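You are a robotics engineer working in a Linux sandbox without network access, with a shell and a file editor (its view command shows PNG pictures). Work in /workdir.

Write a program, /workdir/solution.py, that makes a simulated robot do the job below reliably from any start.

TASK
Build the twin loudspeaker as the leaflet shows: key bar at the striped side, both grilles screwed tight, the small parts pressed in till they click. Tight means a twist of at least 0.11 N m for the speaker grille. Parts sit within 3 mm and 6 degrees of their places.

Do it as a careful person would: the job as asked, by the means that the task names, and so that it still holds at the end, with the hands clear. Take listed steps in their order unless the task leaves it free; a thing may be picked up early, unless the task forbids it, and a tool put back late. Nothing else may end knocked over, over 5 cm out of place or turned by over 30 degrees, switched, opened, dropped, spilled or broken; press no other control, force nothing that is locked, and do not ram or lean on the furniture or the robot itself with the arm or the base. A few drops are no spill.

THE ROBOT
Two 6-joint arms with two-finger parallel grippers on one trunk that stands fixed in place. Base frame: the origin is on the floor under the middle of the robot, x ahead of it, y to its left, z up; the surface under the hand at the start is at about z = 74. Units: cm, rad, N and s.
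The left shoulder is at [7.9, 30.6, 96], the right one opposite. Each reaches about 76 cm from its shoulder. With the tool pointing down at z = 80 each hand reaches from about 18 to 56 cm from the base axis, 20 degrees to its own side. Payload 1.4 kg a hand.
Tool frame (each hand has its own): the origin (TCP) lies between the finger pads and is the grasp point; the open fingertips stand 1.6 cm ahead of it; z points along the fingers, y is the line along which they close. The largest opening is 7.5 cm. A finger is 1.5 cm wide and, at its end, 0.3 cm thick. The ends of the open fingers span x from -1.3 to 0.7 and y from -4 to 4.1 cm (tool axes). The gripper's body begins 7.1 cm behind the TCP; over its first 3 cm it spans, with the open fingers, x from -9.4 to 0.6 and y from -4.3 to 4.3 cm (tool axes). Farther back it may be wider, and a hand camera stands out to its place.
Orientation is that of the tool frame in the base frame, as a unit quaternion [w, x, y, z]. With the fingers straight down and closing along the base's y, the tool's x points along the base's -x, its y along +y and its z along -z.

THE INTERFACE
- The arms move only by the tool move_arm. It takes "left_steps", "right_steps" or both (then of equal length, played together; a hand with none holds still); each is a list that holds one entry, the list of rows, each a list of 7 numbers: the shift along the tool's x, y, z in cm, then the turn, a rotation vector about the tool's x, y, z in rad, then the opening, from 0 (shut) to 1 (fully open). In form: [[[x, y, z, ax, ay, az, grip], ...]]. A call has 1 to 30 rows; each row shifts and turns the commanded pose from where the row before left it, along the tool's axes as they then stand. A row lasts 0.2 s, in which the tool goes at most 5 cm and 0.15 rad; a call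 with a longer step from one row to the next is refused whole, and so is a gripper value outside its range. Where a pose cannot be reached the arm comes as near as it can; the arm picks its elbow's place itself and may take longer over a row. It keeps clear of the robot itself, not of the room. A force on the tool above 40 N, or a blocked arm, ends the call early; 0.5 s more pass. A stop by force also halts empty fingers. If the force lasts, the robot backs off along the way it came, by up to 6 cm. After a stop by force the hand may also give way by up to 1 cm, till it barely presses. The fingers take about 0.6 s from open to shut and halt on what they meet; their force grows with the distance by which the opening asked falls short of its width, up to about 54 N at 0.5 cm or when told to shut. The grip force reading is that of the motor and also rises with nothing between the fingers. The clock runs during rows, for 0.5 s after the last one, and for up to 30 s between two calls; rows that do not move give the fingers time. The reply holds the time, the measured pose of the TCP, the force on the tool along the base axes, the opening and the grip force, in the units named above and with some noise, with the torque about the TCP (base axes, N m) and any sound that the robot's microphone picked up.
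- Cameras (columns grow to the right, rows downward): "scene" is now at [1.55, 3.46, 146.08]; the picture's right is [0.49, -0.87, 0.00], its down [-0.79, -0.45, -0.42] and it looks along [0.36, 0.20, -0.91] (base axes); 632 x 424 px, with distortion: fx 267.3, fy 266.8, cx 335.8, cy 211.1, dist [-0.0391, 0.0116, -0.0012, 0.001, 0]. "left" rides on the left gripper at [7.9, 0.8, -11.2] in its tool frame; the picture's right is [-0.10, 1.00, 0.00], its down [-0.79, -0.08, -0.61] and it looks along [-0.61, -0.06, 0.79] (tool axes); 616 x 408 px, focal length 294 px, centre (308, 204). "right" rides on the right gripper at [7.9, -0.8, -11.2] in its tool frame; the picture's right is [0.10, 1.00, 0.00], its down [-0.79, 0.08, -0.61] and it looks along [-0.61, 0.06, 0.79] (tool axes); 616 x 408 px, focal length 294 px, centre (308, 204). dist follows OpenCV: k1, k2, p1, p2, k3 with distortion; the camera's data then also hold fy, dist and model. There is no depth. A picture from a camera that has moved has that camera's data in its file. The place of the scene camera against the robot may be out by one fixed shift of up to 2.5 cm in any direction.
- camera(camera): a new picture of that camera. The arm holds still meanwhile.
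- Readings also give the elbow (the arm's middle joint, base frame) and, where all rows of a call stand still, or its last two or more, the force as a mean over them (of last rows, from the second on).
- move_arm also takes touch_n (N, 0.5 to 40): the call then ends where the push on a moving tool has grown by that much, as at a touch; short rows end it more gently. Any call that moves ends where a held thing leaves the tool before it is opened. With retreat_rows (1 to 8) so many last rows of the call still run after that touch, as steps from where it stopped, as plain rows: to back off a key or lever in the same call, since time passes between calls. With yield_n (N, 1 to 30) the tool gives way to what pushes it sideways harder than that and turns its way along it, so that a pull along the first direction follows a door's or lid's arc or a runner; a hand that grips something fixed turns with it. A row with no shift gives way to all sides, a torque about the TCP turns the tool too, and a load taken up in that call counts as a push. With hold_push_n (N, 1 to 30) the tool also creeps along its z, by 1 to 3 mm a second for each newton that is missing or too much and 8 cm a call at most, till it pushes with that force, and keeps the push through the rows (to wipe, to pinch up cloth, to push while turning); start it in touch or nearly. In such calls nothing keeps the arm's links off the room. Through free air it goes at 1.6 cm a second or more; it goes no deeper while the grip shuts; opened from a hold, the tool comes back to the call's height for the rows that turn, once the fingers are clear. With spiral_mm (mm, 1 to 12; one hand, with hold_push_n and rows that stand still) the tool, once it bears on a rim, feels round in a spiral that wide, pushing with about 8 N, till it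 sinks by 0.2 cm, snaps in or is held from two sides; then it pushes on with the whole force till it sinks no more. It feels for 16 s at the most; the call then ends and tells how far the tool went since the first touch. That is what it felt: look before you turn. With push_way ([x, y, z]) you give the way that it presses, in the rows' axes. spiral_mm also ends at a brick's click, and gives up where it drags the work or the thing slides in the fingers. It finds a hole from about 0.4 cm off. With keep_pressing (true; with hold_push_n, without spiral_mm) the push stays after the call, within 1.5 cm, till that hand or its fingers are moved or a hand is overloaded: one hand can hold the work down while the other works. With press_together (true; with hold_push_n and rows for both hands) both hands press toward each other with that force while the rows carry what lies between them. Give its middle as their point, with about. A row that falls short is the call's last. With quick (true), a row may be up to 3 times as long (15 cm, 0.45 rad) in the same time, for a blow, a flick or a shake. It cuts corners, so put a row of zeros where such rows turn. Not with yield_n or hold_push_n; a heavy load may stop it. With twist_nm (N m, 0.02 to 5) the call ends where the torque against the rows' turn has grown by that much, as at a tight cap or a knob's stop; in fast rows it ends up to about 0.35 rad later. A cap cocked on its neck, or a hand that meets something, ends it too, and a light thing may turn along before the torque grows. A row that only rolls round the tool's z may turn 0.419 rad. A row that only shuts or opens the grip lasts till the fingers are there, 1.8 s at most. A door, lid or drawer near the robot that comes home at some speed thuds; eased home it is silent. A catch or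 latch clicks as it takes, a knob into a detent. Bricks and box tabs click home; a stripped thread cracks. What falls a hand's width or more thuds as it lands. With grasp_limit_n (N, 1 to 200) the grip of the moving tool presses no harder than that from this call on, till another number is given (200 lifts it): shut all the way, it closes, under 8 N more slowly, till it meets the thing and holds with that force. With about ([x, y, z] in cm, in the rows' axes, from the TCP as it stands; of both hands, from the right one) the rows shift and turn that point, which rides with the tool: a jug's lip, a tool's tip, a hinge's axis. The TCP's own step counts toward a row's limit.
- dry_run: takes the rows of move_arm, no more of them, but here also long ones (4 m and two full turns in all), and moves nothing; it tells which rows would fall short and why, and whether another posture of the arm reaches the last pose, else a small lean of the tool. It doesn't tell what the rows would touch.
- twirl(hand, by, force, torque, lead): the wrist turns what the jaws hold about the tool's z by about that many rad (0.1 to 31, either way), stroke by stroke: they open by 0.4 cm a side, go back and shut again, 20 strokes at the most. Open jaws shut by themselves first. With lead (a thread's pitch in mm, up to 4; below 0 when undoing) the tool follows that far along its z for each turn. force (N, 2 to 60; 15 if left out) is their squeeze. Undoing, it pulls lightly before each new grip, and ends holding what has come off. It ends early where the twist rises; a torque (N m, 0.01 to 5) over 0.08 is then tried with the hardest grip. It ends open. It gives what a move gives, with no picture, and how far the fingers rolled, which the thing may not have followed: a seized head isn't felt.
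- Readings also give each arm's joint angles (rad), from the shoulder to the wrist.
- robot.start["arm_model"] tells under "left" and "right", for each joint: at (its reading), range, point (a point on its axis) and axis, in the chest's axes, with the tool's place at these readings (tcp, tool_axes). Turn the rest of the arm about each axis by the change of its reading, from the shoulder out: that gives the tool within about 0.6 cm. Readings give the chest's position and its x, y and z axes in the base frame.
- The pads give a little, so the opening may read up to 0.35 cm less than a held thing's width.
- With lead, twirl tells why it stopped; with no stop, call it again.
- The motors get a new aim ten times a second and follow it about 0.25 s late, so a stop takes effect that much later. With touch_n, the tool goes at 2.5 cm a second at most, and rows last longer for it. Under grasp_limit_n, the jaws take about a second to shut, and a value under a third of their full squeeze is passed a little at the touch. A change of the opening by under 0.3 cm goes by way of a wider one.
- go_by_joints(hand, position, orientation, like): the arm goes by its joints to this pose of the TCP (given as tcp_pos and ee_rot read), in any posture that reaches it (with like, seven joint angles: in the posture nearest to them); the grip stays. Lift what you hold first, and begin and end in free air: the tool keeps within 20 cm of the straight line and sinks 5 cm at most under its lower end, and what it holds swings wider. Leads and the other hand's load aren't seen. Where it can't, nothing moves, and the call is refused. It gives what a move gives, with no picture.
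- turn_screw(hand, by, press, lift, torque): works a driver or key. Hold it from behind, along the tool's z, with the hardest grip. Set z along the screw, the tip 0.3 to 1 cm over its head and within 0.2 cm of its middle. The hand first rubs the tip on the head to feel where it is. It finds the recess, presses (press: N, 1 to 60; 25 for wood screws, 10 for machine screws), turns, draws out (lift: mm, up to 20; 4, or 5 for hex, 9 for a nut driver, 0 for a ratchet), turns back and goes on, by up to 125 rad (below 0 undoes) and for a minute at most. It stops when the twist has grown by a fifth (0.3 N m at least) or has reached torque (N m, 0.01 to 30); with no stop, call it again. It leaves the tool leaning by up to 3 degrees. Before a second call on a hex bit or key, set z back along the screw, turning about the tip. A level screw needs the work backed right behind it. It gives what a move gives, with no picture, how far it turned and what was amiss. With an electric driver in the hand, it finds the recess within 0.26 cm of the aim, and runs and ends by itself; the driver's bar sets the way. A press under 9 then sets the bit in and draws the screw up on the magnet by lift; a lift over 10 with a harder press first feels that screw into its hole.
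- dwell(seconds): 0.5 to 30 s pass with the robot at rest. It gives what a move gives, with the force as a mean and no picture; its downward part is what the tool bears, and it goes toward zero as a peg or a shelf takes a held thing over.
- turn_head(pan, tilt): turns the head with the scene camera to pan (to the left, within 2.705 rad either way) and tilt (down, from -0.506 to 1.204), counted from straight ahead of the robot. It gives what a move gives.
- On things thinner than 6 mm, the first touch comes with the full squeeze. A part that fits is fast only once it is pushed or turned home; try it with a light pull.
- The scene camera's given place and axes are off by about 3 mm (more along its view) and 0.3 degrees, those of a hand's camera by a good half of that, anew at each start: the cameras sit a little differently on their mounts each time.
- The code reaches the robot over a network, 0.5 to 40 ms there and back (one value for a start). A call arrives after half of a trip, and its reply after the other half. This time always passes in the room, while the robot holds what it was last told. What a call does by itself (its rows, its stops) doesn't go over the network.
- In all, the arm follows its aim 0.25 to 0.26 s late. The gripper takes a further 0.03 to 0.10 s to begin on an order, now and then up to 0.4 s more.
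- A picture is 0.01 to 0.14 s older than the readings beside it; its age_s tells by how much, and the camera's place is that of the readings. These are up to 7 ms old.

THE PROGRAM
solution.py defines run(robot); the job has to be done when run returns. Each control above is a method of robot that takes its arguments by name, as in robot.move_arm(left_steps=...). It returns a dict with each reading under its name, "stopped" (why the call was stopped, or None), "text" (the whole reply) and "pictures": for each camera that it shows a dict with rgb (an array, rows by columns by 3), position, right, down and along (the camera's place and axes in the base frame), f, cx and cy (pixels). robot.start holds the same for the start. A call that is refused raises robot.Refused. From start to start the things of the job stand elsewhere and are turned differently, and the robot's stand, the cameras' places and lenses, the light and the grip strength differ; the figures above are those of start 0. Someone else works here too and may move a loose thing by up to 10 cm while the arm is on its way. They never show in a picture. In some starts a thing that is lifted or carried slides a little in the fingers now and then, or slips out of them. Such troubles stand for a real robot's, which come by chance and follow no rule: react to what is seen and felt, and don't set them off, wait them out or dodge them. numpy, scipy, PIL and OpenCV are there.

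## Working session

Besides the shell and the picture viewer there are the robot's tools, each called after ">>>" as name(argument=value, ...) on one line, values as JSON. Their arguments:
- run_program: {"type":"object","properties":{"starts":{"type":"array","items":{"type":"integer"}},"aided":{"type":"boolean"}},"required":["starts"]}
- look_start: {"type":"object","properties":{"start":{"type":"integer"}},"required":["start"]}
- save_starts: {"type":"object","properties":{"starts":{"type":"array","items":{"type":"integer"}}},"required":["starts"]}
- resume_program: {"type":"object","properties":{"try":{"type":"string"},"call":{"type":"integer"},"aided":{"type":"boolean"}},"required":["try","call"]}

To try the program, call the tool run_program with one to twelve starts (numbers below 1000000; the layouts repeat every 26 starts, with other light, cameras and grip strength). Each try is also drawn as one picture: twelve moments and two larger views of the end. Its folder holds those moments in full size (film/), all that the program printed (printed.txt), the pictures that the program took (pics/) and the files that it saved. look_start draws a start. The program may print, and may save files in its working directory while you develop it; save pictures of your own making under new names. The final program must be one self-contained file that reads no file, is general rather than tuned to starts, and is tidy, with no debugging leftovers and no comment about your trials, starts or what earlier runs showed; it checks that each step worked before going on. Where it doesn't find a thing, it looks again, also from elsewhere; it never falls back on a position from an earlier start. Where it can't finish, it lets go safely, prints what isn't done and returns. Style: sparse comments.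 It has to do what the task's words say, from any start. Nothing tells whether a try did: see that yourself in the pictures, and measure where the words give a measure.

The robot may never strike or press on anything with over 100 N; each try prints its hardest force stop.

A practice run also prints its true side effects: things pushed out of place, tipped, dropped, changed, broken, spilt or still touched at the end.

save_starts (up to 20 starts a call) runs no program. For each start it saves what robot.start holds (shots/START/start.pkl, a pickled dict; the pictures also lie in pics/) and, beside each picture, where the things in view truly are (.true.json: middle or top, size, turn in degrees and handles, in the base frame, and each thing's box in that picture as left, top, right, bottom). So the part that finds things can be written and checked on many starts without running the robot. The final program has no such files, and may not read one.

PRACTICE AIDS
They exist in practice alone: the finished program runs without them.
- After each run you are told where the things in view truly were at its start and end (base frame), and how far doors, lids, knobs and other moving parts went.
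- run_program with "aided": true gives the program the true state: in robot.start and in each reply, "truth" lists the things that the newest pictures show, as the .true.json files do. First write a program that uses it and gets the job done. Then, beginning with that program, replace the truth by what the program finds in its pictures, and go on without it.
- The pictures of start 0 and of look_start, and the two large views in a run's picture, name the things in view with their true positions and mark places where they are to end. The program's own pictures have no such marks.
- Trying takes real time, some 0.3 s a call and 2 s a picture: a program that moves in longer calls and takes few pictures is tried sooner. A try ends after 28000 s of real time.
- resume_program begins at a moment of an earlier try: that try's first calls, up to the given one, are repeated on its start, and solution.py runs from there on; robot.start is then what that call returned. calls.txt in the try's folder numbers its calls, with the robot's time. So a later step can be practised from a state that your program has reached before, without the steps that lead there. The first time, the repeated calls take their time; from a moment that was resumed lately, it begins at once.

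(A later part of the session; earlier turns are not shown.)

```bash
cd /workdir; cat src/d_parts.py src/e_belief.py src/f_arm.py
```

```text
# ---------------------------------------------------------------- the parts
# Each frame has its origin under the part's middle. The case's striped side faces -y.

POSTS = [(a * 9.9, b * 4.4) for a in (-1, 1) for b in (1, -1)]
COLLARS = [(-6.4, 1.2), (6.4, 1.2)]
KEYS = {"red": -5.0, "white": -2.2, "yellow": 0.6, "knob": 4.6}
SOCKET = (-2.2, 0.5)
DECK = 4.4


def case_shape():
    S = Shape().paint("teal").box(0, 0, 11.1, 5.6, 0, 0.4)
    for s in (1, -1):
        S.box(0, s * 5.69, 11.3, 0.11, 0, 5).box(s * 11.19, 0, 0.11, 5.8, 0, 5)
    S.pen(1, LIGHT, TEAL).rect(0, 0, 11.28, 5.78, 5, 0.4)
    S.pen(0.7, LIGHT).rect(0, 0, 11.055, 5.555, 5, 0.3, hole=True)
    S.paint(None)
    for x, y in POSTS:
        S.box(x, y, 0.795, 0.795, 0.4, 4.41).pen(1, LIGHT).rect(x, y, 0.795, 0.795, 4.41, 0.25)
        S.pen(1.5, LIGHT).rect(x, y, 0.29, 0.29, 4.41, 0.05, hole=True)
    S.pen(0.7, LIGHT)
    for x, y, u, v, half in ((5, 3.8, 2.79, 1.47, 0.45), (-5, 3.8, 2.79, 1.47, 0.45), (-4.8, -1.4, 3.79, 2.13, 0.7)):
        for a in (1, -1):
            for b in (1, -1):
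                for bar in ((x + a * u, y + b * (v - half + 0.09), 0.09, half),
                            (x + a * (u - half + 0.09), y + b * v, half, 0.09)):
                    S.box(*bar, 0.4, 1.31).rect(*bar, 1.31, 0.1)
    for a in (1, -1):
        S.ring(4.8 + a * 2.7, -1.4 + a * 1.7, 0.29, 0.85)
    return S


def baffle_shape(loose):
    S = Shape().paint("slate")
    holes = [(*c, 1.955) for c in COLLARS] + [(0, 3.3, 1.03), (0, -0.5, 1.03)] + [(*p, 0.32) for p in POSTS]
    S.box(0, 0, 10.94, 5.44, 0.02, 0.48, holes)
    if loose:
        S.pen(1, LIGHT, DARK).rect(0, 0, 10.94, 5.44, 0.48, 0.2).pen(1, DARK).rect(0, 0, 10.94, 5.44, 0.02, 0.2)
    for x, y, r in holes:
        S.pen(1 if r > 1 else 2, LIGHT, DARK if loose else ANY).ring(x, y, r, 0.48, hole=True)
        if loose:
            S.pen(1, DARK).ring(x, y, r, 0.02, hole=True)
    S.pen(0.6, LIGHT)
    for x, y in COLLARS:
        S.drum(x, y, 2.495, 0.48, 0.92, 2.31).ring(x, y, 2.495, 0.92).ring(x, y, 2.31, 0.92, hole=True)
    S.box(0, -3.8, 6.6, 1.2, 0.48, 1.4).rect(0, -3.8, 6.6, 1.2, 1.4, 0.3)
    for name, x in KEYS.items():
        S.pen(2, LIGHT).ring(x, -3.8, 0.32, 1.4, hole=True)
        if name != "knob":
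            S.pen(1.2, LIGHT).ring(x, -3.8, 0.72, 1.4, hole=True).ring(x, -3.8, 0.91, 1.4)
    return S


def pin_shape(paint, cue, r, z0, z1, rounded):
    S = Shape(0.12).paint("dim").drum(0, 0, 0.25, 0, z0)
    S.paint(paint if paint != "silver" else "mirror").turned(r, z0, z1, cue, rounded=rounded)
    if paint == "silver":
        S.paint(paint).lump(circle(0, 0, r, z1))
    return S.pen(0.5, cue).flank(0, 0, 0.25, 0.1, 0.25, z0).pen(0.5, ANY, cue, True).ring(0, 0, 0.22, 0)


def tube_shape():
    S = Shape(0.16).paint("orange").drum(0, 0, 0.98, 0, 2.8).turned(1.35, 2.8, 3.4, RED, rounded=0.04)
    S.pen(1, RED).flank(0, 0, 0.98, 0.1, 0.98, 2.8).pen(1, ANY, RED, True).ring(0, 0, 0.98, 0)
    return S.pen(1, LIGHT).ring(0, 0, 0.825, 3.4, hole=True)


def tweeter_shape():
    S = Shape(0.16).paint("steel").drum(0, 0, 0.98, 0, 1.11).turned(1.35, 1.11, 1.73, ANY, ANY, 0.13)
    S.pen(0.5).flank(0, 0, 0.98, 0.1, 0.98, 1.11).pen(0.5, under=True).ring(0, 0, 0.98, 0)
    S.paint("black").lump(np.r_[circle(0, 0, 0.78, 1.73), circle(0, 0, 0.45, 2.07), [(0, 0, 2.2)]])
    return S.paint(None).drum(0, 0, 0.6, 1.73, 1.98).pen(1.5, LIGHT).ring(0, 0, 0.79, 1.73, hole=True)


def driver_shape():
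    S = Shape(0.22).paint("steel").drum(0, 0, 1.28, 0, 1.02).pen(0.5).flank(0, 0, 1.28, 0, 1.28, 1.02).ring(0, 0, 1.28, 0)
    S.paint("black").lump(np.r_[circle(0, 0, 1.3, 1.02), circle(0, 0, 2.06, 2.31)]).turned(2.2, 2.31, 3, DARK)
    S.paint(None).drum(0, 0, 1.28, 1.02, 2.31).drum(0, 0, 1.65, 1.7, 2.31)
    return S.flank(0, 0, 1.3, 1.02, 2.06, 2.31).pen(1, ANY, DARK, True).ring(0, 0, 1.28, 1.02)


def grille_shape():
    return Shape().paint("cream").turned(2.95, 0, 1.0, ANY).drum(0, 0, 2.5, 1.0, 1.12)


def pad_shape():
    return Shape(0.2).paint("foam").block(2.5, 1.2, 0.05, 1.95, ANY, 0.05).pen(0.5).uprights(0, 0, 2.5, 1.2, 0.1, 1.9)


def battery_shape():
    S = Shape(0.22).paint("blue").block(3.5, 1.86, 0, 1.8, BLUE, 0.55)
    return S.paint("white").box(0, 0, 0.82, 1.22, 1.7, 1.8).pen(1, BLUE).rect(0, 0, 0.82, 1.22, 1.8, hole=True)


def radio_shape():
    S = Shape(0.12).paint("black").box(0, 0, 0.15, 0.6, 0, 0.6).paint("red").box(0, 0, 0.92, 1.3, 0.6, 0.7)
    S.pen(1, ANY, RED, True).rect(0, 0, 0.92, 1.3, 0.62).pen(1, ANY, RED).rect(0, 0, 0.92, 1.3, 0.7)
    S.box(0, 0, 0.8, 1.12, 0.7, 1.35).pen(1, LIGHT, RED).rect(0, 0, 0.8, 1.12, 1.35)
    return S.paint("steel").box(0, 0, 0.61, 0.82, 1.35, 1.38).pen(1.5, RED).rect(0, 0, 0.61, 0.82, 1.38, hole=True)


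def amplifier_shape():
    S = Shape(0.18).paint("green").box(0, 0, 3.3, 2.3, 0, 0.16)
    S.pen(1, LIGHT, GREEN).rect(0, 0, 3.3, 2.3, 0.16, 0.15).pen(1, ANY, GREEN, True).rect(0, 0, 3.3, 2.3, 0, 0.15)
    S.paint("steel").box(0.5, 0, 1.11, 1.11, 0.16, 1.35).pen(0.6, GREY).rect(0.5, 0, 1.11, 1.11, 0.16)
    S.pen(0.6, LIGHT).rect(0.5, 0, 1.11, 1.11, 1.35)
    S.paint("black").box(*SOCKET, 0.44, 0.95, 0.16, 0.83).pen(1, LIGHT, GREY).rect(*SOCKET, 0.44, 0.95, 0.83)
    S.pen(1, DARK).rect(*SOCKET, 0.44, 0.95, 0.16).pen(1, LIGHT).rect(*SOCKET, 0.17, 0.63, 0.83, 0.02, hole=True)
    for s in (1, -1):
        S.pen(1.5, GREEN).ring(s * 2.7, s * 1.7, 0.21, 0.16, hole=True)
    for y in (-0.55, -1.52):
        S.drum(2.65, y, 0.36, 0.16, 1.3).pen(0.4, GREY).ring(2.65, y, 0.36, 1.3).flank(2.65, y, 0.36, 0.16, 0.36, 1.3)
    return S


def rack_shape():
    return Shape(0.3).paint("navy").block(10.05, 4.38, 0, 1.17, BLUE)


def leaflet_shape():
    S = Shape().paint("white").lump([(x, y, z) for y in (-21, 21) for x, z in ((0, 0), (15, 24.5), (18, 0))]).paint(None)
    for u in np.arange(12) / 12:
        S.box(9 + 7 * u, 0, 9 - 7 * u, 20.7, 25 * u, 25 * u + 2.1)
    return S


class Kind:
    """period is the turn about z that leaves the part as it was, 0 for a round one.
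    A grip is a point between the pads, the way they close (None for any), the width, and how far out on the fingers."""

    def __init__(self, shape, count, period, grips=(), mass=0.01):
        self.shape, self.count, self.period, self.grips, self.mass = shape, count, period, grips, mass
        self.hull = np.concatenate([P for P, _ in shape.lumps])
        self.size = np.ptp(self.hull, axis=0).max()
        bulk = [np.ptp(P, axis=0).prod() for P, _ in shape.lumps]
        self.centre = np.average([P.mean(0) for P, _ in shape.lumps], 0, bulk)
        self.radius = norm(self.hull - self.centre).max()
        self.skin = np.r_[self.hull, shape.E[::4, :3]] if self.size > 4.5 else self.hull
        self.paints = {colour for _, colour in shape.lumps}
        self.rests = [np.eye(3)]
        for turn, span in ((rx, 181), (ry, 181 if period else 0)):
            ways = [turn(a) for a in np.radians(np.arange(-2, span + 4, 2))]
            high = [((self.centre - self.hull) @ R[2]).max() for R in ways]
            self.rests += [ways[i] for i in range(8, len(ways) - 1) if high[i - 1] > high[i] <= high[i + 1]]

    def resting(self, x, y, R, floor=TABLE):
        """The pose with the centre over x, y and the lowest point on the floor."""
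        return Pose(np.r_[[x, y] - (R @ self.centre)[:2], floor - (self.hull @ R[2]).min() * (R[2, 2] < 0.9999)], R)


def kinds():
    def round_kind(shape, count, z, width, out):
        return Kind(shape, count, 0, [((0, 0, z), None, width, out)])

    walls = [((x, s * 5.67, 4.0), PI / 2, 0.25, 0.6) for s in (1, -1) for x in (0, -2, 2, -4, 4, -6, 6)]
    walls += [((s * 11.17, y, 3.7), 0, 0.25, 0.6) for s in (1, -1) for y in (0, -1.5, 1.5)]
    out = {
        "case": Kind(case_shape(), 1, 2 * PI, walls, 0.27),
        "rack": Kind(rack_shape(), 1, PI),
        "leaflet": Kind(leaflet_shape(), 1, 2 * PI),
        "baffle": Kind(baffle_shape(True), 1, 2 * PI, [((x, -3.8, 1.05), PI / 2, 2.4, 1.15) for x in (0, -1.5, 1.5, -3, 3)], 0.12),
        "pad": Kind(pad_shape(), 2, PI, [((0, 0, 1.5), 0, 5.0, 1.0), ((0, 0, 1.3), PI / 2, 2.4, 0.8)]),
        "battery": Kind(battery_shape(), 1, PI, [((0, 0, 1.0), PI / 2, 3.7, 0.9)], 0.06),
        "amplifier": Kind(amplifier_shape(), 1, 2 * PI, [((0.5, 0, 0.9), PI / 2, 2.2, 1.1)], 0.02),
        "radio": Kind(radio_shape(), 1, PI, [((0, 0, 1.1), PI / 2, 2.24, 1.25), ((0, 0, 1.1), 0, 1.6, 1.25)]),
        "rivet": round_kind(pin_shape("cream", ANY, 0.7, 1.46, 1.95, 0.11), 4, 1.7, 1.4, 1.2),
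        "driver": round_kind(driver_shape(), 2, 2.8, 4.4, 1.33),
        "grille": round_kind(grille_shape(), 2, 0.65, 5.9, 1.2),
        "tube": round_kind(tube_shape(), 1, 3.1, 2.7, 1.2),
        "tweeter": round_kind(tweeter_shape(), 1, 1.42, 2.7, 1.2),
        "knob": round_kind(pin_shape("silver", ANY, 1.0, 0.85, 2.15, 0.12), 1, 1.6, 2.0, 1.05),
    }
    for name, cue in (("yellow", YELLOW), ("white", BLUE), ("red", RED)):
        out[name] = round_kind(pin_shape(name, cue, 0.7, 0.85, 1.55, 0.14), 1, 1.25, 1.4, 1.2)
    return out


KINDS = kinds()
SEATED_BAFFLE = baffle_shape(False)


# ---------------------------------------------------------------- what is believed

class Belief:
    """One Kalman filter over the errors of the arms and cameras and the poses of all things."""

    def __init__(self):
        self.x, self.P, self.things, self.spare = np.zeros(0), np.zeros((0, 0)), [], []

    def block(self, sigma):
        n, m = len(self.x), len(sigma)
        if not self.spare:
            self.x, self.P = np.pad(self.x, (0, m)), np.pad(self.P, (0, m))
        at = self.spare.pop() if self.spare else slice(n, n + m)
        self.reset(at, sigma)
        return at

    def release(self, at):
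        self.spare.append(at)

    def reset(self, at, sigma):
        self.P[at] = self.P[:, at] = 0
        self.loosen(at, sigma)

    def loosen(self, at, sigma):
        self.P[at, at] += np.diag(np.square(sigma))

    def fade(self, at, keep, sigma):
        self.x[at] *= keep
        self.P[at] *= keep
        self.P[:, at] *= keep
        self.loosen(at, np.asarray(sigma) * np.sqrt(1 - keep ** 2))

    def rows(self, *parts):
        G = np.zeros((len(parts[0][1]), len(self.x)))
        for at, J in parts:
            G[:, at] += J
        return G

    def spread(self, G):
        return G @ self.P @ G.T

    def redefine(self, at, G):
        """From now on the states at stand for G x."""
        self.P[at] = G @ self.P
        self.P[:, at] = self.P @ G.T

    def know(self, G, change, sigma):
        """G x is found to be off by change, give or take sigma."""
        K = self.P @ G.T @ np.linalg.inv(self.spread(G) + np.diag(np.square(sigma)))
        self.update(K @ change, K @ G @ self.P)

    def learn(self, G, S, change, info):
        """G x had the covariance S, and a measurement with that information has moved it by change."""
        K = self.P @ G.T @ np.linalg.inv(S)
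        self.update(K @ change, K @ (S - np.linalg.inv(np.linalg.inv(S) + info)) @ K.T)

    def update(self, step, gain):
        self.x += step
        self.P -= (gain + gain.T) / 2
        for thing in self.things:
            thing.local = thing.local.nudged(self.x[thing.at])
            self.x[thing.at] = 0


def carried(point, to):
    """Maps a small shift and turn about point to the same motion about to."""
    T = np.eye(6)
    T[:3, 3:] = -skew(to - point)
    return T


# ---------------------------------------------------------------- an arm

MOUNT, ZERO, GIVE, STAND, SLACK, WANDER = slice(0, 6), slice(6, 12), slice(12, 18), slice(18, 23), slice(23, 29), slice(29, 35)
WANDER_SIGMA = np.radians([0.07, 0.07, 0.1, 0.12, 0.08, 0.12])
BACKLASH = np.radians([0.125, 0.01, 0.01, 0.02, 0.05, 0.03])


class Arm:
    """Tracks the aim that the robot holds, and models where the hand truly is for a joint reading."""

    def __init__(self, robot, side, belief):
        self.robot, self.side, self.belief = robot, side, belief
        self.at = belief.block(np.r_[0.15, 0.15, 0.18, [0.0025] * 3, [0.04] * 6, 0, 0.003, 0.004, 0.012, 0.012, 0.012,
                                     [0.3] * 3, 0.015, 0.02, 0.35 * BACKLASH, WANDER_SIGMA])
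        self.x[SLACK], self.x[GIVE] = BACKLASH, [0, 0.002, 0.002, 0.011, 0.011, 0.011]
        self.q, self.slack, self.bias, self.load = None, np.zeros(6), np.zeros(6), 0.0
        self.grip, self.held, self.told = 1.0, None, []
        self.note(robot.start)
        self.aim = self.q.copy()
        self.body, self.room = body_points(side)

    @property
    def x(self):
        return self.belief.x[self.at]

    @property
    def mount(self):
        return cam_mount(self.side).nudged(self.x[MOUNT])

    @property
    def tool(self):
        return self.model(self.q)[0]

    pose = tool

    def errors(self):
        return self.belief.rows((self.at, self.model(self.q)[1]))

    def points(self, width=None, load=None):
        """Points of the hand, and of a load in the tool's frame, with the room that each needs."""
        more = finger_points(self.width if width is None else width)
        if load is not None:
            more = np.r_[more, load]
        return np.r_[self.body, more], np.r_[self.room, np.zeros(len(more))]

    def doubt(self):
        return np.sqrt(np.linalg.eigvalsh(self.belief.spread(self.errors()[:3]))[-1])

    def torques(self, q):
        pts, axes, tool = chain(self.side, q)
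        spots = [(pts[1] + pts[2]) / 2, (pts[2] + pts[3]) / 2, (pts[3] + pts[4]) / 2,
                 tool([-4.4, 0, -15]), tool([-4, 0, -9]), tool.p]
        mass = np.triu(np.ones((6, 6)), -1) * [1.3, 1.0, 0.45, 0.4, 0.7, self.load]
        lever = mass @ spots - mass.sum(1)[:, None] * pts
        return 0.0981 * (lever[:, 0] * axes[:, 1] - lever[:, 1] * axes[:, 0])

    def stand(self):
        x, p = self.x[STAND], shoulder(self.side)
        return Pose(p + x[:3], rotm([x[3], x[4], 0])) @ Pose(-p)

    def bent(self, q):
        x = self.x
        return x[ZERO] + x[GIVE] * self.torques(q) - x[SLACK] * self.slack + x[WANDER]

    def model(self, q):
        """The tool's true pose, and how it changes with the arm's errors."""
        pts, axes, tool = chain(self.side, q + self.bent(q))
        J = np.vstack([np.cross(axes, tool.p - pts).T, axes.T])
        A = np.c_[np.zeros((6, 6)), J, J * self.torques(q), carried(pts[0], tool.p)[:, :5], -J * self.slack, J]
        return self.stand() @ tool, A

    def joints(self, pose, margin=0.03):
        """The readings at which the tool truly has this pose, or None."""
        true = ik(self.side, self.stand().inv @ pose)
        if true is None:
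            return None
        q = true - self.bent(true - self.x[ZERO])
        return q if np.all(q > Q_LO + margin) and np.all(q < Q_HI - margin) and q[2] > BEND + 0.1 + 2 * margin else None

    def note(self, reply):
        q = np.delete(reply[self.side + "_joint angles"], 2)
        self.read = Pose(reply[self.side + "_tcp_pos"],
                         Rotation.from_quat(np.roll(reply[self.side + "_ee_rot"], -1)).as_matrix())
        J = jacobian(self.side, q)
        noise = np.diag(np.square([8, 8, 8, 0.7, 0.7, 0.7]))
        self.moved(q + J.T @ np.linalg.solve(J @ J.T + noise, self.read.minus(fk(self.side, q))))
        self.width, self.force = reply[self.side + "_gripper_width"], np.array(reply[self.side + "_force"])
        self.reply = reply

    def moved(self, q):
        if self.q is not None:
            step = q - self.q
            self.slack = np.clip(self.slack + step / BACKLASH, -1, 1)
            at = slice(self.at.start + WANDER.start, self.at.stop)
            self.belief.fade(at, np.exp(-norm(step) / 0.5 - 0.03 * min(norm(step) / 0.005, 1)), WANDER_SIGMA)
        self.q = q

    def view(self, pic=None):
        """A picture of the hand's camera, placed as the model has it."""
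        view = View(pic or self.robot.camera(camera=self.side)["pictures"][self.side])
        nominal = cam_mount(self.side)
        self.told.append((self.read.inv @ view.told).minus(nominal))
        read = view.told @ nominal.nudged(np.median(self.told, 0)).inv
        J = jacobian(self.side, self.q)
        self.moved(self.q + J.T @ np.linalg.solve(J @ J.T + np.eye(6) * 0.01, read.minus(fk(self.side, self.q))))
        view.blind, view.owner = gripper_mask(view, self.mount, self.width), self
        self.place_camera(view)
        return view

    def place_camera(self, view):
        tool, A = self.model(self.q)
        view.cam = tool @ self.mount
        A = carried(tool.p, view.cam.p) @ A
        A[:, MOUNT] = np.kron(np.eye(2), tool.R)
        view.errors = self.at, A

    def find_fingers(self, view):
        """Learn how the camera sits on the hand from where it sees the fingers."""
        blind, view.blind, view.cam = view.blind, np.zeros_like(view.blind), self.mount
        view.blind[284:] = True
        G = self.belief.rows((slice(self.at.start, self.at.start + 6), -carried(view.cam.p, np.zeros(3))))
        S = self.belief.spread(G) + np.diag(np.square([0.015, 0.008, 0.015, 0.001, 0.001, 0.001]))
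        fit = seek(view, finger_shape(self.width), Pose(), np.linalg.inv(S), 11, reaches=(4, 3, 2, 1.5, 1.5))
        if fit.match > 0.6:
            self.belief.learn(G, S, fit.pose.minus(Pose()), fit.info)
        view.blind = gripper_mask(view, self.mount, self.width)
        self.place_camera(view)
        return fit.match > 0.6

    def friction(self, q):
        """How far each joint trails its aim."""
        t = np.abs(self.torques(q))
        return np.radians([0.17, 0.1 + 0.065 * t[1], 0.1 + 0.07 * t[2], 0.28 + 0.1 * t[3], 0.33, 0.25])

    def row(self, a, b, grip):
        step = a.inv @ b
        return [*map(float, step.p), *map(float, rotv(step.R)), float(grip)]

    def send(self, rows, **options):
        reply = self.robot.move_arm(**{self.side + "_steps": [rows]}, **options)
        self.note(reply)
        return reply

    def play(self, path, speed=1.0, rest=0, **options):
        """Lead the aim through joint positions. Tells whether it got to the last one."""
        rows, pose = [], fk(self.side, self.aim)
        for a, b in zip([self.aim] + path, path):
            v = jacobian(self.side, (a + b) / 2) @ (b - a)
            n = int(max(norm(v[:3]) / 4.9, norm(v[3:]) / 0.147) / speed) + 1
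            while True:
                poses = [pose] + [fk(self.side, a + (b - a) * (i + 1) / n) for i in range(n)]
                leg = np.array([self.row(p, r, self.grip) for p, r in zip(poses, poses[1:])])
                if norm(leg[:, :3]).max() < 4.95 * speed and norm(leg[:, 3:6]).max() < 0.149:
                    break
                n += 1
            rows, pose = rows + leg.tolist(), poses[-1]
        rows += [self.row(pose, pose, self.grip)] * rest
        for i in range(0, len(rows), 30):
            reply = self.send(rows[i:i + 30], **options)
            if reply["stopped"] or "out of reach" in reply["text"]:
                self.aim = self.q + self.bias
                return False
        self.aim = path[-1]
        return True

    def resync(self, q):
        """Give the robot a fresh aim, after a call that has left it unknown."""
        pose = fk(self.side, q)
        try:
            self.note(self.robot.go_by_joints(hand=self.side, position=pose.p.tolist(), like=np.insert(q, 2, 0).tolist(),
                                              orientation=np.roll(Rotation.from_matrix(pose.R).as_quat(), 1).tolist()))
            self.aim = q
        except self.robot.Refused:
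            self.aim = self.q + self.bias

    def lead(self, path, **options):
        """Like play, for readings to be reached: the aim runs ahead of them by the joints' friction."""
        aims, way = [], np.clip((self.aim - self.bias - self.q) / self.friction(self.q), -1, 1)
        for a, b in zip([self.q] + path, path):
            way = np.clip(way + (b - a) / np.radians(0.1), -1, 1) * (np.abs(b - a) > np.radians(0.03))
            aims.append(np.clip(b + self.bias + way * self.friction(b), Q_LO + 0.01, Q_HI - 0.01))
        for aim in aims:
            aim[2] = max(aim[2], BEND + 0.08)
        done = self.play(aims, **options)
        if done and "touch_n" not in options:
            self.bias += 0.25 * np.clip(path[-1] - self.q, -0.01, 0.01) * (np.abs(b - a) > 0.02)
        return done

    def line(self, goal, start=None, step=1.5):
        """Readings along a straight way of the tool, or None."""
        start = start or self.tool
        d = goal.minus(start)
        n = int(max(norm(d[:3]) / step, norm(d[3:]) / 0.14)) + 1
        path = [self.joints(start.nudged(d * (i + 1) / n), 0.0) for i in range(n)]
        return None if any(q is None for q in path) else path

    def settle(self, goal, within, tries=8, point=(0, 0, 0), turn=0.012):
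        """Creep till a point of the tool is within so much of its place. Small errors are left to the wrist."""
        push = np.ones(6)
        for _ in range(tries + 1):
            tool, A = self.model(self.q)
            miss = np.r_[goal(point) - tool(point), goal.minus(tool)[3:]]
            if np.all(np.abs(miss[:3]) < within) and norm(miss[3:]) < turn or _ == tries:
                break
            J = carried(tool.p, tool(point)) @ A[:, ZERO]
            weight = np.r_[1 / (np.zeros(3) + within), [1.6 / turn] * 3]
            step = self.fewest_joints(J * weight[:, None], miss * weight)
            play, lag, before = self.friction(self.q), self.aim - self.bias - self.q, self.q
            ahead = np.sign(step) * np.maximum(play * push, lag * np.sign(step))
            aim = np.clip(self.q + step + self.bias + np.where(step == 0, 0.3 * lag, ahead), Q_LO + 0.01, Q_HI - 0.01)
            aim[2] = max(aim[2], BEND + 0.08)
            if not self.play([aim]):
                break
        return np.abs(miss[:3] / within).max() < 1 and norm(miss[3:]) < turn

    @staticmethod
    def fewest_joints(J, miss):
        """The step that removes most of the miss, given that each joint that moves lands a little off."""
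        scatter = norm(J, 0) * np.radians([0.08, 0.15, 0.15, 0.13, 0.12, 0.12])
        best = np.inf, None
        for n in range(1, 64):
            use = np.array([n >> j & 1 for j in range(6)], bool)
            step = np.zeros(6)
            step[use] = np.linalg.solve(J[:, use].T @ J[:, use] + np.eye(use.sum()) / 0.04 ** 2, J[:, use].T @ miss)
            cost = norm(miss - J @ step) ** 2 + 0.5 * (scatter[use] ** 2).sum()
            if cost < best[0]:
                best = cost, step
        return best[1]

    def push(self, force, rest=5, **options):
        """Press straight down with so many newtons."""
        step = np.linalg.solve(self.model(self.q)[1][:, ZERO], np.r_[-UP, 0, 0, 0])
        way = unit(fk(self.side, self.aim).R.T @ (jacobian(self.side, self.q) @ step)[:3])
        reply = self.send([[0.0] * 6 + [self.grip]] * rest, hold_push_n=force, push_way=way.tolist(), **options)
        self.aim = self.q + self.bias + np.clip(step / np.radians(0.5), -1, 1) * self.friction(self.q)
        return reply

    def set_grip(self, width, rest=1, **options):
        self.grip = float(np.clip(width / OPEN, 0, 1))
        return self.send([[0.0] * 6 + [self.grip]] * rest, **options)
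```

```bash
cd /workdir; cat src/g_things.py src/h_find.py src/i_sight.py
```

```text
# ---------------------------------------------------------------- the head and the things

class Head:
    def __init__(self, robot, belief):
        self.robot, self.belief = robot, belief
        self.at = belief.block([1.2, 1.2, 1.2, 0.006, 0.006, 0.006])

    def view(self, pic=None):
        view = View(pic or self.robot.camera(camera="scene")["pictures"]["scene"])
        view.owner = self
        self.place_camera(view)
        return view

    def place_camera(self, view):
        view.cam, view.errors = view.told.nudged(self.belief.x[self.at]), (self.at, np.eye(6))


class Thing:
    """Its pose is kept against its parent: the room, a hand or another thing."""

    def __init__(self, belief, name, pose, spread):
        self.belief, self.name, self.kind = belief, name, KINDS[name]
        self.shape, self.sure, self.fitted = self.kind.shape, False, False
        self.at = belief.block(np.ones(6))
        self.put(pose, spread)
        belief.things.append(self)

    def __repr__(self):
        return "%s at %.1f, %.1f" % (self.name, *self.centre[:2])

    def put(self, pose, spread, turn=None):
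        self.parent, self.local = None, pose
        lean = 0.001 if pose.tilt < 0.01 else 0.04
        turn = turn or min(spread / self.kind.radius, 0.15) * (1 if self.kind.period or lean > 0.01 else 0.05)
        self.belief.reset(self.at, [spread, spread, 0.01 + lean, lean, lean, turn])

    def stir(self, shift, turn, rise=0.0, lean=0.0):
        self.belief.loosen(self.at, [shift, shift, rise, lean, lean, turn])

    @property
    def pose(self):
        return self.local if self.parent is None else self.parent.pose @ self.local

    @property
    def centre(self):
        return self.pose(self.kind.centre)

    def errors(self):
        if self.parent is None:
            return self.belief.rows((self.at, np.eye(6)))
        base = self.parent.pose
        return self.belief.rows((self.at, np.kron(np.eye(2), base.R))) \
            + carried(base.p, base(self.local.p)) @ self.parent.errors()

    def attach(self, parent):
        pose, G = self.pose, self.errors()
        if parent is not None:
            base = parent.pose
            G = np.kron(np.eye(2), base.R.T) @ (G - carried(base.p, pose.p) @ parent.errors())
            pose = base.inv @ pose
        self.belief.redefine(self.at, G)
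        self.parent, self.local = parent, pose

    def expected(self, view):
        """How the thing's apparent pose hangs on the belief, and its covariance."""
        at, A = view.errors
        p = self.pose.p
        G = self.errors() - self.belief.rows((at, carried(view.cam.p, p) @ A))
        ray = p - view.cam.p
        S = self.belief.spread(G) + np.diag(np.square([0.012] * 3 + [0.0012 + 0.025 / self.kind.size ** 2] * 3))
        S[:3, :3] += np.outer(ray, ray) * (0.0012 * norm(ray) / self.kind.size) ** 2
        return G, S

    def sight(self, view, others=(), least=0.45, wider=1.0):
        """Find it in a view near where it is expected."""
        G, S = self.expected(view)
        pose, size = self.pose, self.kind.size
        across = np.linalg.svd([pose.p - view.cam.p])[2][1:]
        reach = 3 * wider * np.sqrt(np.linalg.eigvalsh(across @ S[:3, :3] @ across.T)[-1]) * view.f[0] / norm(pose.p - view.cam.p)
        info = np.linalg.inv(S * wider ** 2)
        if reach < 3.5:
            fit = track(view, self.shape, pose, info, others, (3, 2, 1.5, 1.5))
        else:
            steps = min(int(2 * wider * np.sqrt(S[5, 5]) * size / 1.2), 4)
            fit = seek(view, self.shape, pose, info, min(reach, 70), others, np.arange(-steps, steps + 1) * 1.2 / size)
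        change = fit.pose.minus(pose)
        fit.surprise = change @ np.linalg.solve(S, change)
        fit.good = fit.match > least and fit.surprise < 40 * wider ** 2 and fit.count > 5
        return fit

    def accept(self, view, fit):
        G, S = self.expected(view)
        self.belief.learn(G, S, fit.pose.minus(self.pose), fit.info)
        view.owner.place_camera(view)


# ---------------------------------------------------------------- telling things from the table
# Colours are logarithmic and taken against the table's: brightness from and to, red and blue tint,
# the least and most of that tint, and its scatter.

PAINTS = {
    "teal": (-1.3, 0.1, -0.82, 0.32, 0.5, 1.3, 0.09), "navy": (-1.0, -0.1, -0.37, 0.51, 0.6, 1.2, 0.06),
    "blue": (-0.9, 0.15, -0.62, 0.78, 0.6, 1.15, 0.08), "slate": (-1.3, -0.3, -0.08, 0.25, 0.6, 1.2, 0.04),
    "black": (-2.5, -0.6, -0.07, 0.23, 0.3, 1.4, 0.06), "red": (-1.3, -0.15, 0.9, 0.07, 0.3, 1.3, 0.08),
    "orange": (-1.5, 0.05, 0.45, -0.55, 0.4, 1.7, 0.1), "yellow": (-0.8, 0.15, 0.13, -0.93, 0.3, 1.25, 0.08),
    "green": (-1.2, -0.2, -0.75, -0.24, 0.4, 1.4, 0.1), "cream": (-0.5, 0.6, -0.015, 0.08, None, 1.2, 0.017),
    "foam": (-0.55, 0.55, -0.03, 0.14, None, 1.15, 0.02), "white": (-0.4, 0.75, -0.04, 0.18, None, 1.1, 0.02),
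    "silver": (-0.6, 0.7, -0.065, 0.21, None, 1.15, 0.025), "steel": (-1.15, 0.45, -0.07, 0.19, 0.0, 1.15, 0.035),
    "mirror": (-0.9, 0.45, -0.07, 0.19, 0.0, 1.15, 0.035), "dim": (-1.6, 0.2, -0.03, 0.1, 0.0, 1.5, 0.3),
}


def fill(image, uv, value=1):
    cv2.fillConvexPoly(image, cv2.convexHull(np.rint(np.clip(uv, -3000, 3000) * 8).astype(np.int32)), value, shift=3)
    return image


def grown(mask, by):
    return cv2.dilate(mask.astype(np.uint8), cv2.getStructuringElement(cv2.MORPH_ELLIPSE, (2 * by + 1,) * 2)) > 0


def ramp(x, lo, hi):
    return np.clip((x - lo) / (hi - lo), 0, 1)


def silhouette(view, kind, pose):
    mask = np.zeros((view.h, view.w), np.uint8)
    for P, _ in kind.shape.lumps:
        Q = view.cam.inv(pose(P))
        if Q[:, 2].max() > 1:
            fill(mask, view.lens(Q))
    return mask > 0


class Colours:
    """A view's colours against those of the table around."""

    def __init__(self, view, seed):
        L = np.log(view.soft + 6)
        F = np.dstack([L.mean(2), L[..., 0] - L[..., 1], L[..., 2] - L[..., 1]])
        warm = seed & (F[..., 2] < -0.06) & (np.abs(F[..., 1]) < 0.15)
        usual = np.median(F[warm], 0) if warm.sum() > 300 else np.array([4.8, 0.0, -0.19])
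        D, limits = F - usual, (0.08, -0.6, 0.6)
        for _ in range(2):
            bare = (norm(D[..., 1:]) < limits[0]) & (D[..., 0] > limits[1]) & (D[..., 0] < limits[2]) & ~view.blind
            sums = cv2.resize(np.dstack([F * bare[..., None], bare]).astype(np.float32), None, fx=0.25, fy=0.25,
                              interpolation=cv2.INTER_AREA)
            sums = cv2.GaussianBlur(sums, (0, 0), 3 if view.dist is not None else 7) + 1e-3 * np.r_[usual, 1].astype(np.float32)
            D, limits = F - cv2.resize(sums[..., :3] / sums[..., 3:], F.shape[1::-1]), (0.045, -0.25, 0.1)
        self.D = D
        tint, light = norm(D[..., 1:]), D[..., 0]
        self.fore = np.max([ramp(tint + 0.04 * np.minimum(light, 0), 0.05, 0.1), ramp(-light, 0.8, 1.1),
                            ramp(light, 0.1, 0.22) * ramp(D[..., 2], 0.01, 0.035)], 0)

    def fits(self, paint, window=np.s_[:, :]):
        lo, hi, red, blue, least, most, scatter = PAINTS[paint]
        light, tint, way = self.D[window][..., 0], self.D[window][..., 1:], np.array([red, blue], np.float32)
        share = np.clip(tint @ way / (way @ way), np.clip(1.9 * light, 0, 0.85) if least is None else least, most)
        off = norm(tint - share[..., None] * way) / scatter
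        return np.exp(-0.5 * (off ** 2 + ((light - np.clip(light, lo, hi)) / 0.12) ** 2))

    def worth(self, paint, window):
        fit, fore = self.fits(paint, window), self.fore[window]
        return (fore * (1.25 * fit - 0.25) + (1 - fore) * (0.9 * fit - 1)).astype(np.float32)


class Guess:
    def __init__(self, name, pose, score, share):
        self.name, self.pose, self.score, self.share, self.match = name, pose, score, share, 0.0

    @property
    def value(self):
        return self.score * (0.3 + self.match)


class Patch:
    """A part of a view in which to try out what stands there."""

    def __init__(self, view, colours, middle, half, hidden):
        self.view, self.colours, self.middle = view, colours, np.asarray(middle, float)
        self.corner = np.rint(self.middle).astype(int) - half
        self.size = 2 * half + 1
        lo, hi = np.clip(self.corner, 0, [view.w, view.h]), np.clip(self.corner + self.size, 0, [view.w, view.h])
        self.window = np.s_[lo[1]:hi[1], lo[0]:hi[0]]
        self.inner = np.s_[lo[1] - self.corner[1]:hi[1] - self.corner[1], lo[0] - self.corner[0]:hi[0] - self.corner[0]]
        self.open = self.padded(~hidden[self.window])
        self.maps = {}

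    def padded(self, image):
        out = np.zeros((self.size, self.size), np.float32)
        out[self.inner] = image
        return out

    def worth(self, paint):
        if paint not in self.maps:
            self.maps[paint] = self.padded(self.colours.worth(paint, self.window)) * self.open
        return self.maps[paint]

    def render(self, kind, pose):
        image, paints = np.zeros((self.size, self.size), np.uint8), sorted(kind.paints)
        order = 1 if pose.inv(self.view.cam.p)[2] > kind.centre[2] else -1
        for P, paint in kind.shape.lumps[::order]:
            uv = self.view.project(pose(P)) - self.corner
            fill(image, uv - 0.4 * unit(uv - uv.mean(0)), paints.index(paint) + 1)
        return [(paint, (image == i + 1).astype(np.float32)) for i, paint in enumerate(paints)]

    def judge(self, name, pose, slide=0):
        """How much of the picture's colour it explains, at its best shift within slide pixels."""
        layers = self.render(KINDS[name], pose)
        inner = np.s_[slide:self.size - slide, slide:self.size - slide]
        total = sum(cv2.matchTemplate(self.worth(paint), mask[inner], cv2.TM_CCORR) for paint, mask in layers)
        v, u = np.unravel_index(total.argmax(), total.shape)
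        centre = pose(KINDS[name].centre)
        pose = pose.shifted(self.view.at_height(self.view.project(centre) + [u - slide, v - slide], centre[2]) - centre)
        whole = sum(mask for _, mask in layers)
        seen = (whole[inner] * self.open[v:v + self.size - 2 * slide, u:u + self.size - 2 * slide]).sum()
        guess = Guess(name, pose, total[v, u], total[v, u] / max(seen, 1))
        guess.seen = seen / max(whole.sum(), 1)
        return guess

    def guesses(self, name, slide, toppled, floor):
        kind, out = KINDS[name], []
        for R in kind.rests[1:] if toppled else kind.rests[:1]:
            level = abs(R[2, 2]) > 0.999
            span = kind.period if level else 2 * PI
            for yaw in np.arange(0, max(span, 0.1), PI / (16 if kind.size > 10 else 8)):
                high = kind.resting(0, 0, R, floor)(kind.centre)[2]
                out.append(self.judge(name, kind.resting(*self.view.at_height(self.middle, high)[:2], rz(yaw) @ R, floor), slide))
        return out

    def refine(self, guess, others):
        kind = KINDS[guess.name]
        lean = 0.002 if guess.pose.tilt < 0.01 else 0.15
        turn = 0.25 if kind.period or lean > 0.01 else 0.01
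        fit = track(self.view, kind.shape, guess.pose, prior_info([0.5, 0.5, 0.06 + lean, lean, lean, turn]), others,
                    (5, 4, 3, 2, 1.5, 1.5) if self.size > 60 else (3, 2, 1.5, 1.5))
        guess = self.judge(guess.name, fit.pose)
        guess.match, guess.fit = fit.match, fit
        return guess


def identify(view, colours, blob, hidden, names, others=(), topple=True, floor=TABLE):
    """The likeliest thing behind a blob of pixels, or None."""
    v, u = np.nonzero(blob)
    middle = np.array([u.mean(), v.mean()])
    scale = view.f[0] / (view.cam.inv(view.at_height(middle, floor + 1))[2])
    area = len(u) / scale ** 2
    shares = {paint: colours.fits(paint, (v, u)).mean() for paint in PAINTS}
    names = [name for name in names if area > 0.03 * KINDS[name].radius ** 2
             and max(shares[paint] for paint in KINDS[name].paints) > 0.15]
    if not names:
        return None
    slide = int(min(max(np.ptp(u), np.ptp(v)) / 2, 45) + 3)
    patches = {name: Patch(view, colours, middle, int(1.25 * KINDS[name].radius * scale) + slide + 2, hidden) for name in names}
    best = None
    for toppled in (False, True)[:1 + topple]:
        found = sorted((g for name in names for g in patches[name].guesses(name, slide, toppled, floor)), key=lambda g: -g.score)
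        for guess in found[:8 if toppled else 4]:
            if guess.score > max(0.7 * found[0].score, 0.6 * best.score if best else 0):
                guess = patches[guess.name].refine(guess, others)
                if best is None or guess.value > best.value * (1.08 if toppled and best.pose.tilt < 0.01 else 1):
                    best = guess
        if best and best.match > 0.7 and best.score > 0.65 * len(u):
            break
    return best


# ---------------------------------------------------------------- looking

LARGE = ("case", "rack", "baffle", "leaflet")
SMALL = [name for name in KINDS if name not in LARGE]


class Trouble(Exception):
    pass


def blobs(mask, least):
    n, labels, stats, _ = cv2.connectedComponentsWithStats(mask.astype(np.uint8))
    return [labels == i for i in 1 + np.argsort(-stats[1:, 4]) if stats[i, 4] >= least]


def hull_of(mask):
    return cv2.convexHull(cv2.findNonZero(mask.astype(np.uint8)))[:, 0]


class Sight:
    """Keeps the list of things up to date from pictures."""

    def __init__(self, robot):
        self.robot, self.belief = robot, Belief()
        self.arms = [Arm(robot, side, self.belief) for side in SIDES]
        self.head = Head(robot, self.belief)
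        self.things, self.table = self.belief.things, None

    def named(self, name):
        return [t for t in self.things if t.name == name]

    def add(self, name, pose, spread):
        return Thing(self.belief, name, pose, spread)

    def forget(self, thing):
        self.things.remove(thing)
        self.belief.release(thing.at)

    def inland(self, P):
        """How far points lie inside the table's edge."""
        way = unit(np.roll(self.table, -1, 0) - self.table)
        off = np.asarray(P)[..., None, :2] - self.table
        return (way[:, 0] * off[..., 1] - way[:, 1] * off[..., 0]).min(-1)

    def covers(self, view, centre, radius, but=None):
        """The things that may hide what stands at centre."""
        ray, out = centre - view.cam.p, []
        for t in self.things:
            pose = t.pose
            d = pose(t.kind.centre) - view.cam.p
            along = np.clip(d @ ray / (ray @ ray), 0, 1)
            if t is not but and norm(d - along * ray) < t.kind.radius + radius:
                near = but is not None and (t is but.parent or t.parent is but or t.parent is but.parent is not None)
                out.append((t.shape, pose, (-0.012 if t.kind.size > 10 else 0.03) if near else 0.12))
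        return out

    def observe(self, view, thing, least=0.45, wider=1.0):
        fit = thing.sight(view, self.covers(view, thing.centre, thing.kind.radius, thing), least, wider)
        if fit.good:
            thing.accept(view, fit)
        return fit

    def mask_robot(self, view):
        mask = np.zeros((view.h, view.w), np.uint8)
        if view.owner is self.head:
            fill(mask, view.project(np.array([(x, y, 96) for x in (2, 14.3) for y in (-37, 37)])))
        for arm in self.arms:
            if arm is not view.owner:
                joints, _, tool = chain(arm.side, arm.q + arm.bent(arm.q))
                bones = [joints[0], joints[2], joints[3], joints[4], tool([-3, 0, -7]), tool([5, 0, -10]), tool.p]
                for a, b in zip(bones, bones[1:]):
                    Q = view.cam.inv(np.array([p + 6 * d for p in (a, b) for d in np.r_[np.eye(3), -np.eye(3)]]))
                    if Q[:, 2].min() > 3:
                        fill(mask, view.lens(Q))
        view.blind = view.blind | (mask > 0)

    def on_table(self, view, margin=0.0):
        uv = np.dstack(np.meshgrid(np.arange(0, view.w, 4) + 1.5, np.arange(0, view.h, 4) + 1.5))
        P = view.at_height(uv, TABLE)
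        inside = self.inland(P) if self.table is not None else 1 - np.abs((P[..., :2] - [47, 0]) / [17, 35]).max(-1)
        return (cv2.resize(inside.astype(np.float32), None, fx=4, fy=4)[:view.h, :view.w] > margin) & ~view.blind

    def colours(self, view):
        if view.colours is None:
            self.mask_robot(view)
            view.colours = Colours(view, self.on_table(view))
        return view.colours

    def find_table(self, view):
        bare = cv2.morphologyEx((self.colours(view).fore < 0.3).astype(np.uint8), cv2.MORPH_OPEN, np.ones((5, 5)))
        top = blobs(bare, 5000)
        if not top:
            raise Trouble("the table isn't in sight")
        P = view.at_height(hull_of(top[0]), TABLE)[:, :2].astype(np.float32)
        self.table = cv2.convexHull(cv2.boxPoints(cv2.minAreaRect(P)))[:, 0].astype(float)

    def find_leaflet(self, view):
        colours = self.colours(view)
        paper = blobs(cv2.morphologyEx((colours.fits("white") * (colours.D[..., 0] > 0.2) * ~view.blind > 0.2).astype(np.uint8),
                                       cv2.MORPH_CLOSE, np.ones((3, 3))), 1500)
        for blob in paper:
            P = view.at_height(hull_of(blob), TABLE)[:, :2]
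            foot = P[np.argsort(P[:, 0])][0]
            legs = [(b - a) * np.sign(b[1] - a[1]) for a, b in zip(P, np.roll(P, 1, 0)) if max(a[0], b[0]) < foot[0] + 20]
            if self.inland(foot) > 0 and legs:
                way = unit(max(legs, key=lambda d: d[1]))
                base = flat(0, 0, np.arctan2(-way[0], way[1]))
                Q = P @ base.R[:2, :2]
                front = Q[Q[:, 0] < Q[:, 0].min() + 2]
                pose = base @ Pose([Q[:, 0].min(), (front[:, 1].min() + front[:, 1].max()) / 2, 0])
                return self.note_down(view, "leaflet", pose, 0.7)

    def note_down(self, view, name, pose, spread):
        """A new thing, tied to the camera that saw it."""
        thing = self.add(name, pose, 3.0)
        if pose.tilt < 0.01:
            thing.local = flat(*pose.p[:2], pose.yaw, pose.p[2] if pose.p[2] > TABLE + 0.35 else TABLE)
        across = np.linalg.svd([pose.p - view.cam.p])[2][1:]
        self.belief.know(across @ thing.expected(view)[0][:3], across @ (pose.p - thing.local.p), [spread, spread])
        view.owner.place_camera(view)
        return thing

    def find_large(self, view):
        colours, area = self.colours(view), self.on_table(view)
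        for name, paint in (("case", "teal"), ("rack", "navy"), ("baffle", "slate")):
            hidden = view.blind | self.taken(view, [t for t in self.things if t.name in LARGE and t.name != "leaflet"], 0)
            mask = (colours.fits(paint) > 0.3) & area & ~hidden & ~self.taken(view, self.named("leaflet") * (name != "case"), 0)
            found = [identify(view, colours, blob, hidden, [name], topple=False) for blob in blobs(mask, 400)[:2]]
            best = max(filter(None, found), key=lambda g: g.value, default=None)
            if best and best.share > 0.3 and not self.named(name):
                self.note_down(view, name, best.pose, 0.25).stir(0, 0.02)

    def taken(self, view, things, margin):
        mask = np.zeros((view.h, view.w), bool)
        for t in things:
            mask |= silhouette(view, t.kind, t.pose)
        return grown(mask, margin) if margin else mask

    def find_small(self, view, known, within, topple=True):
        """Guesses for whatever shows on the table besides the known things."""
        colours = self.colours(view)
        hidden = ~self.on_table(view, 1.5) | self.taken(view, known, 2)
        todo, out = blobs((colours.fore > 0.5) & ~hidden, 3), []
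        while todo:
            blob = todo.pop(0)
            v, u = np.nonzero(blob)
            spot = view.at_height([u.mean(), v.mean()], TABLE + 1)
            area = len(u) * (view.cam.inv(spot)[2] / view.f[0]) ** 2
            if norm(spot - view.cam.p) > within or not 0.3 < area < 120:
                continue
            others = [c for c in self.covers(view, spot, 3) if any(c[0] is t.shape and norm(c[1].p - t.pose.p) < 1e-6 for t in known)]
            guess = identify(view, colours, blob, hidden, SMALL, others, topple)
            if guess and guess.share > 0.15 and guess.seen > 0.25:
                out.append(guess)
                hidden = hidden | grown(silhouette(view, KINDS[guess.name], guess.pose), 2)
                todo += [b for b in blobs(blob & ~hidden, 3) if b.sum() < len(u)]
        return out
```

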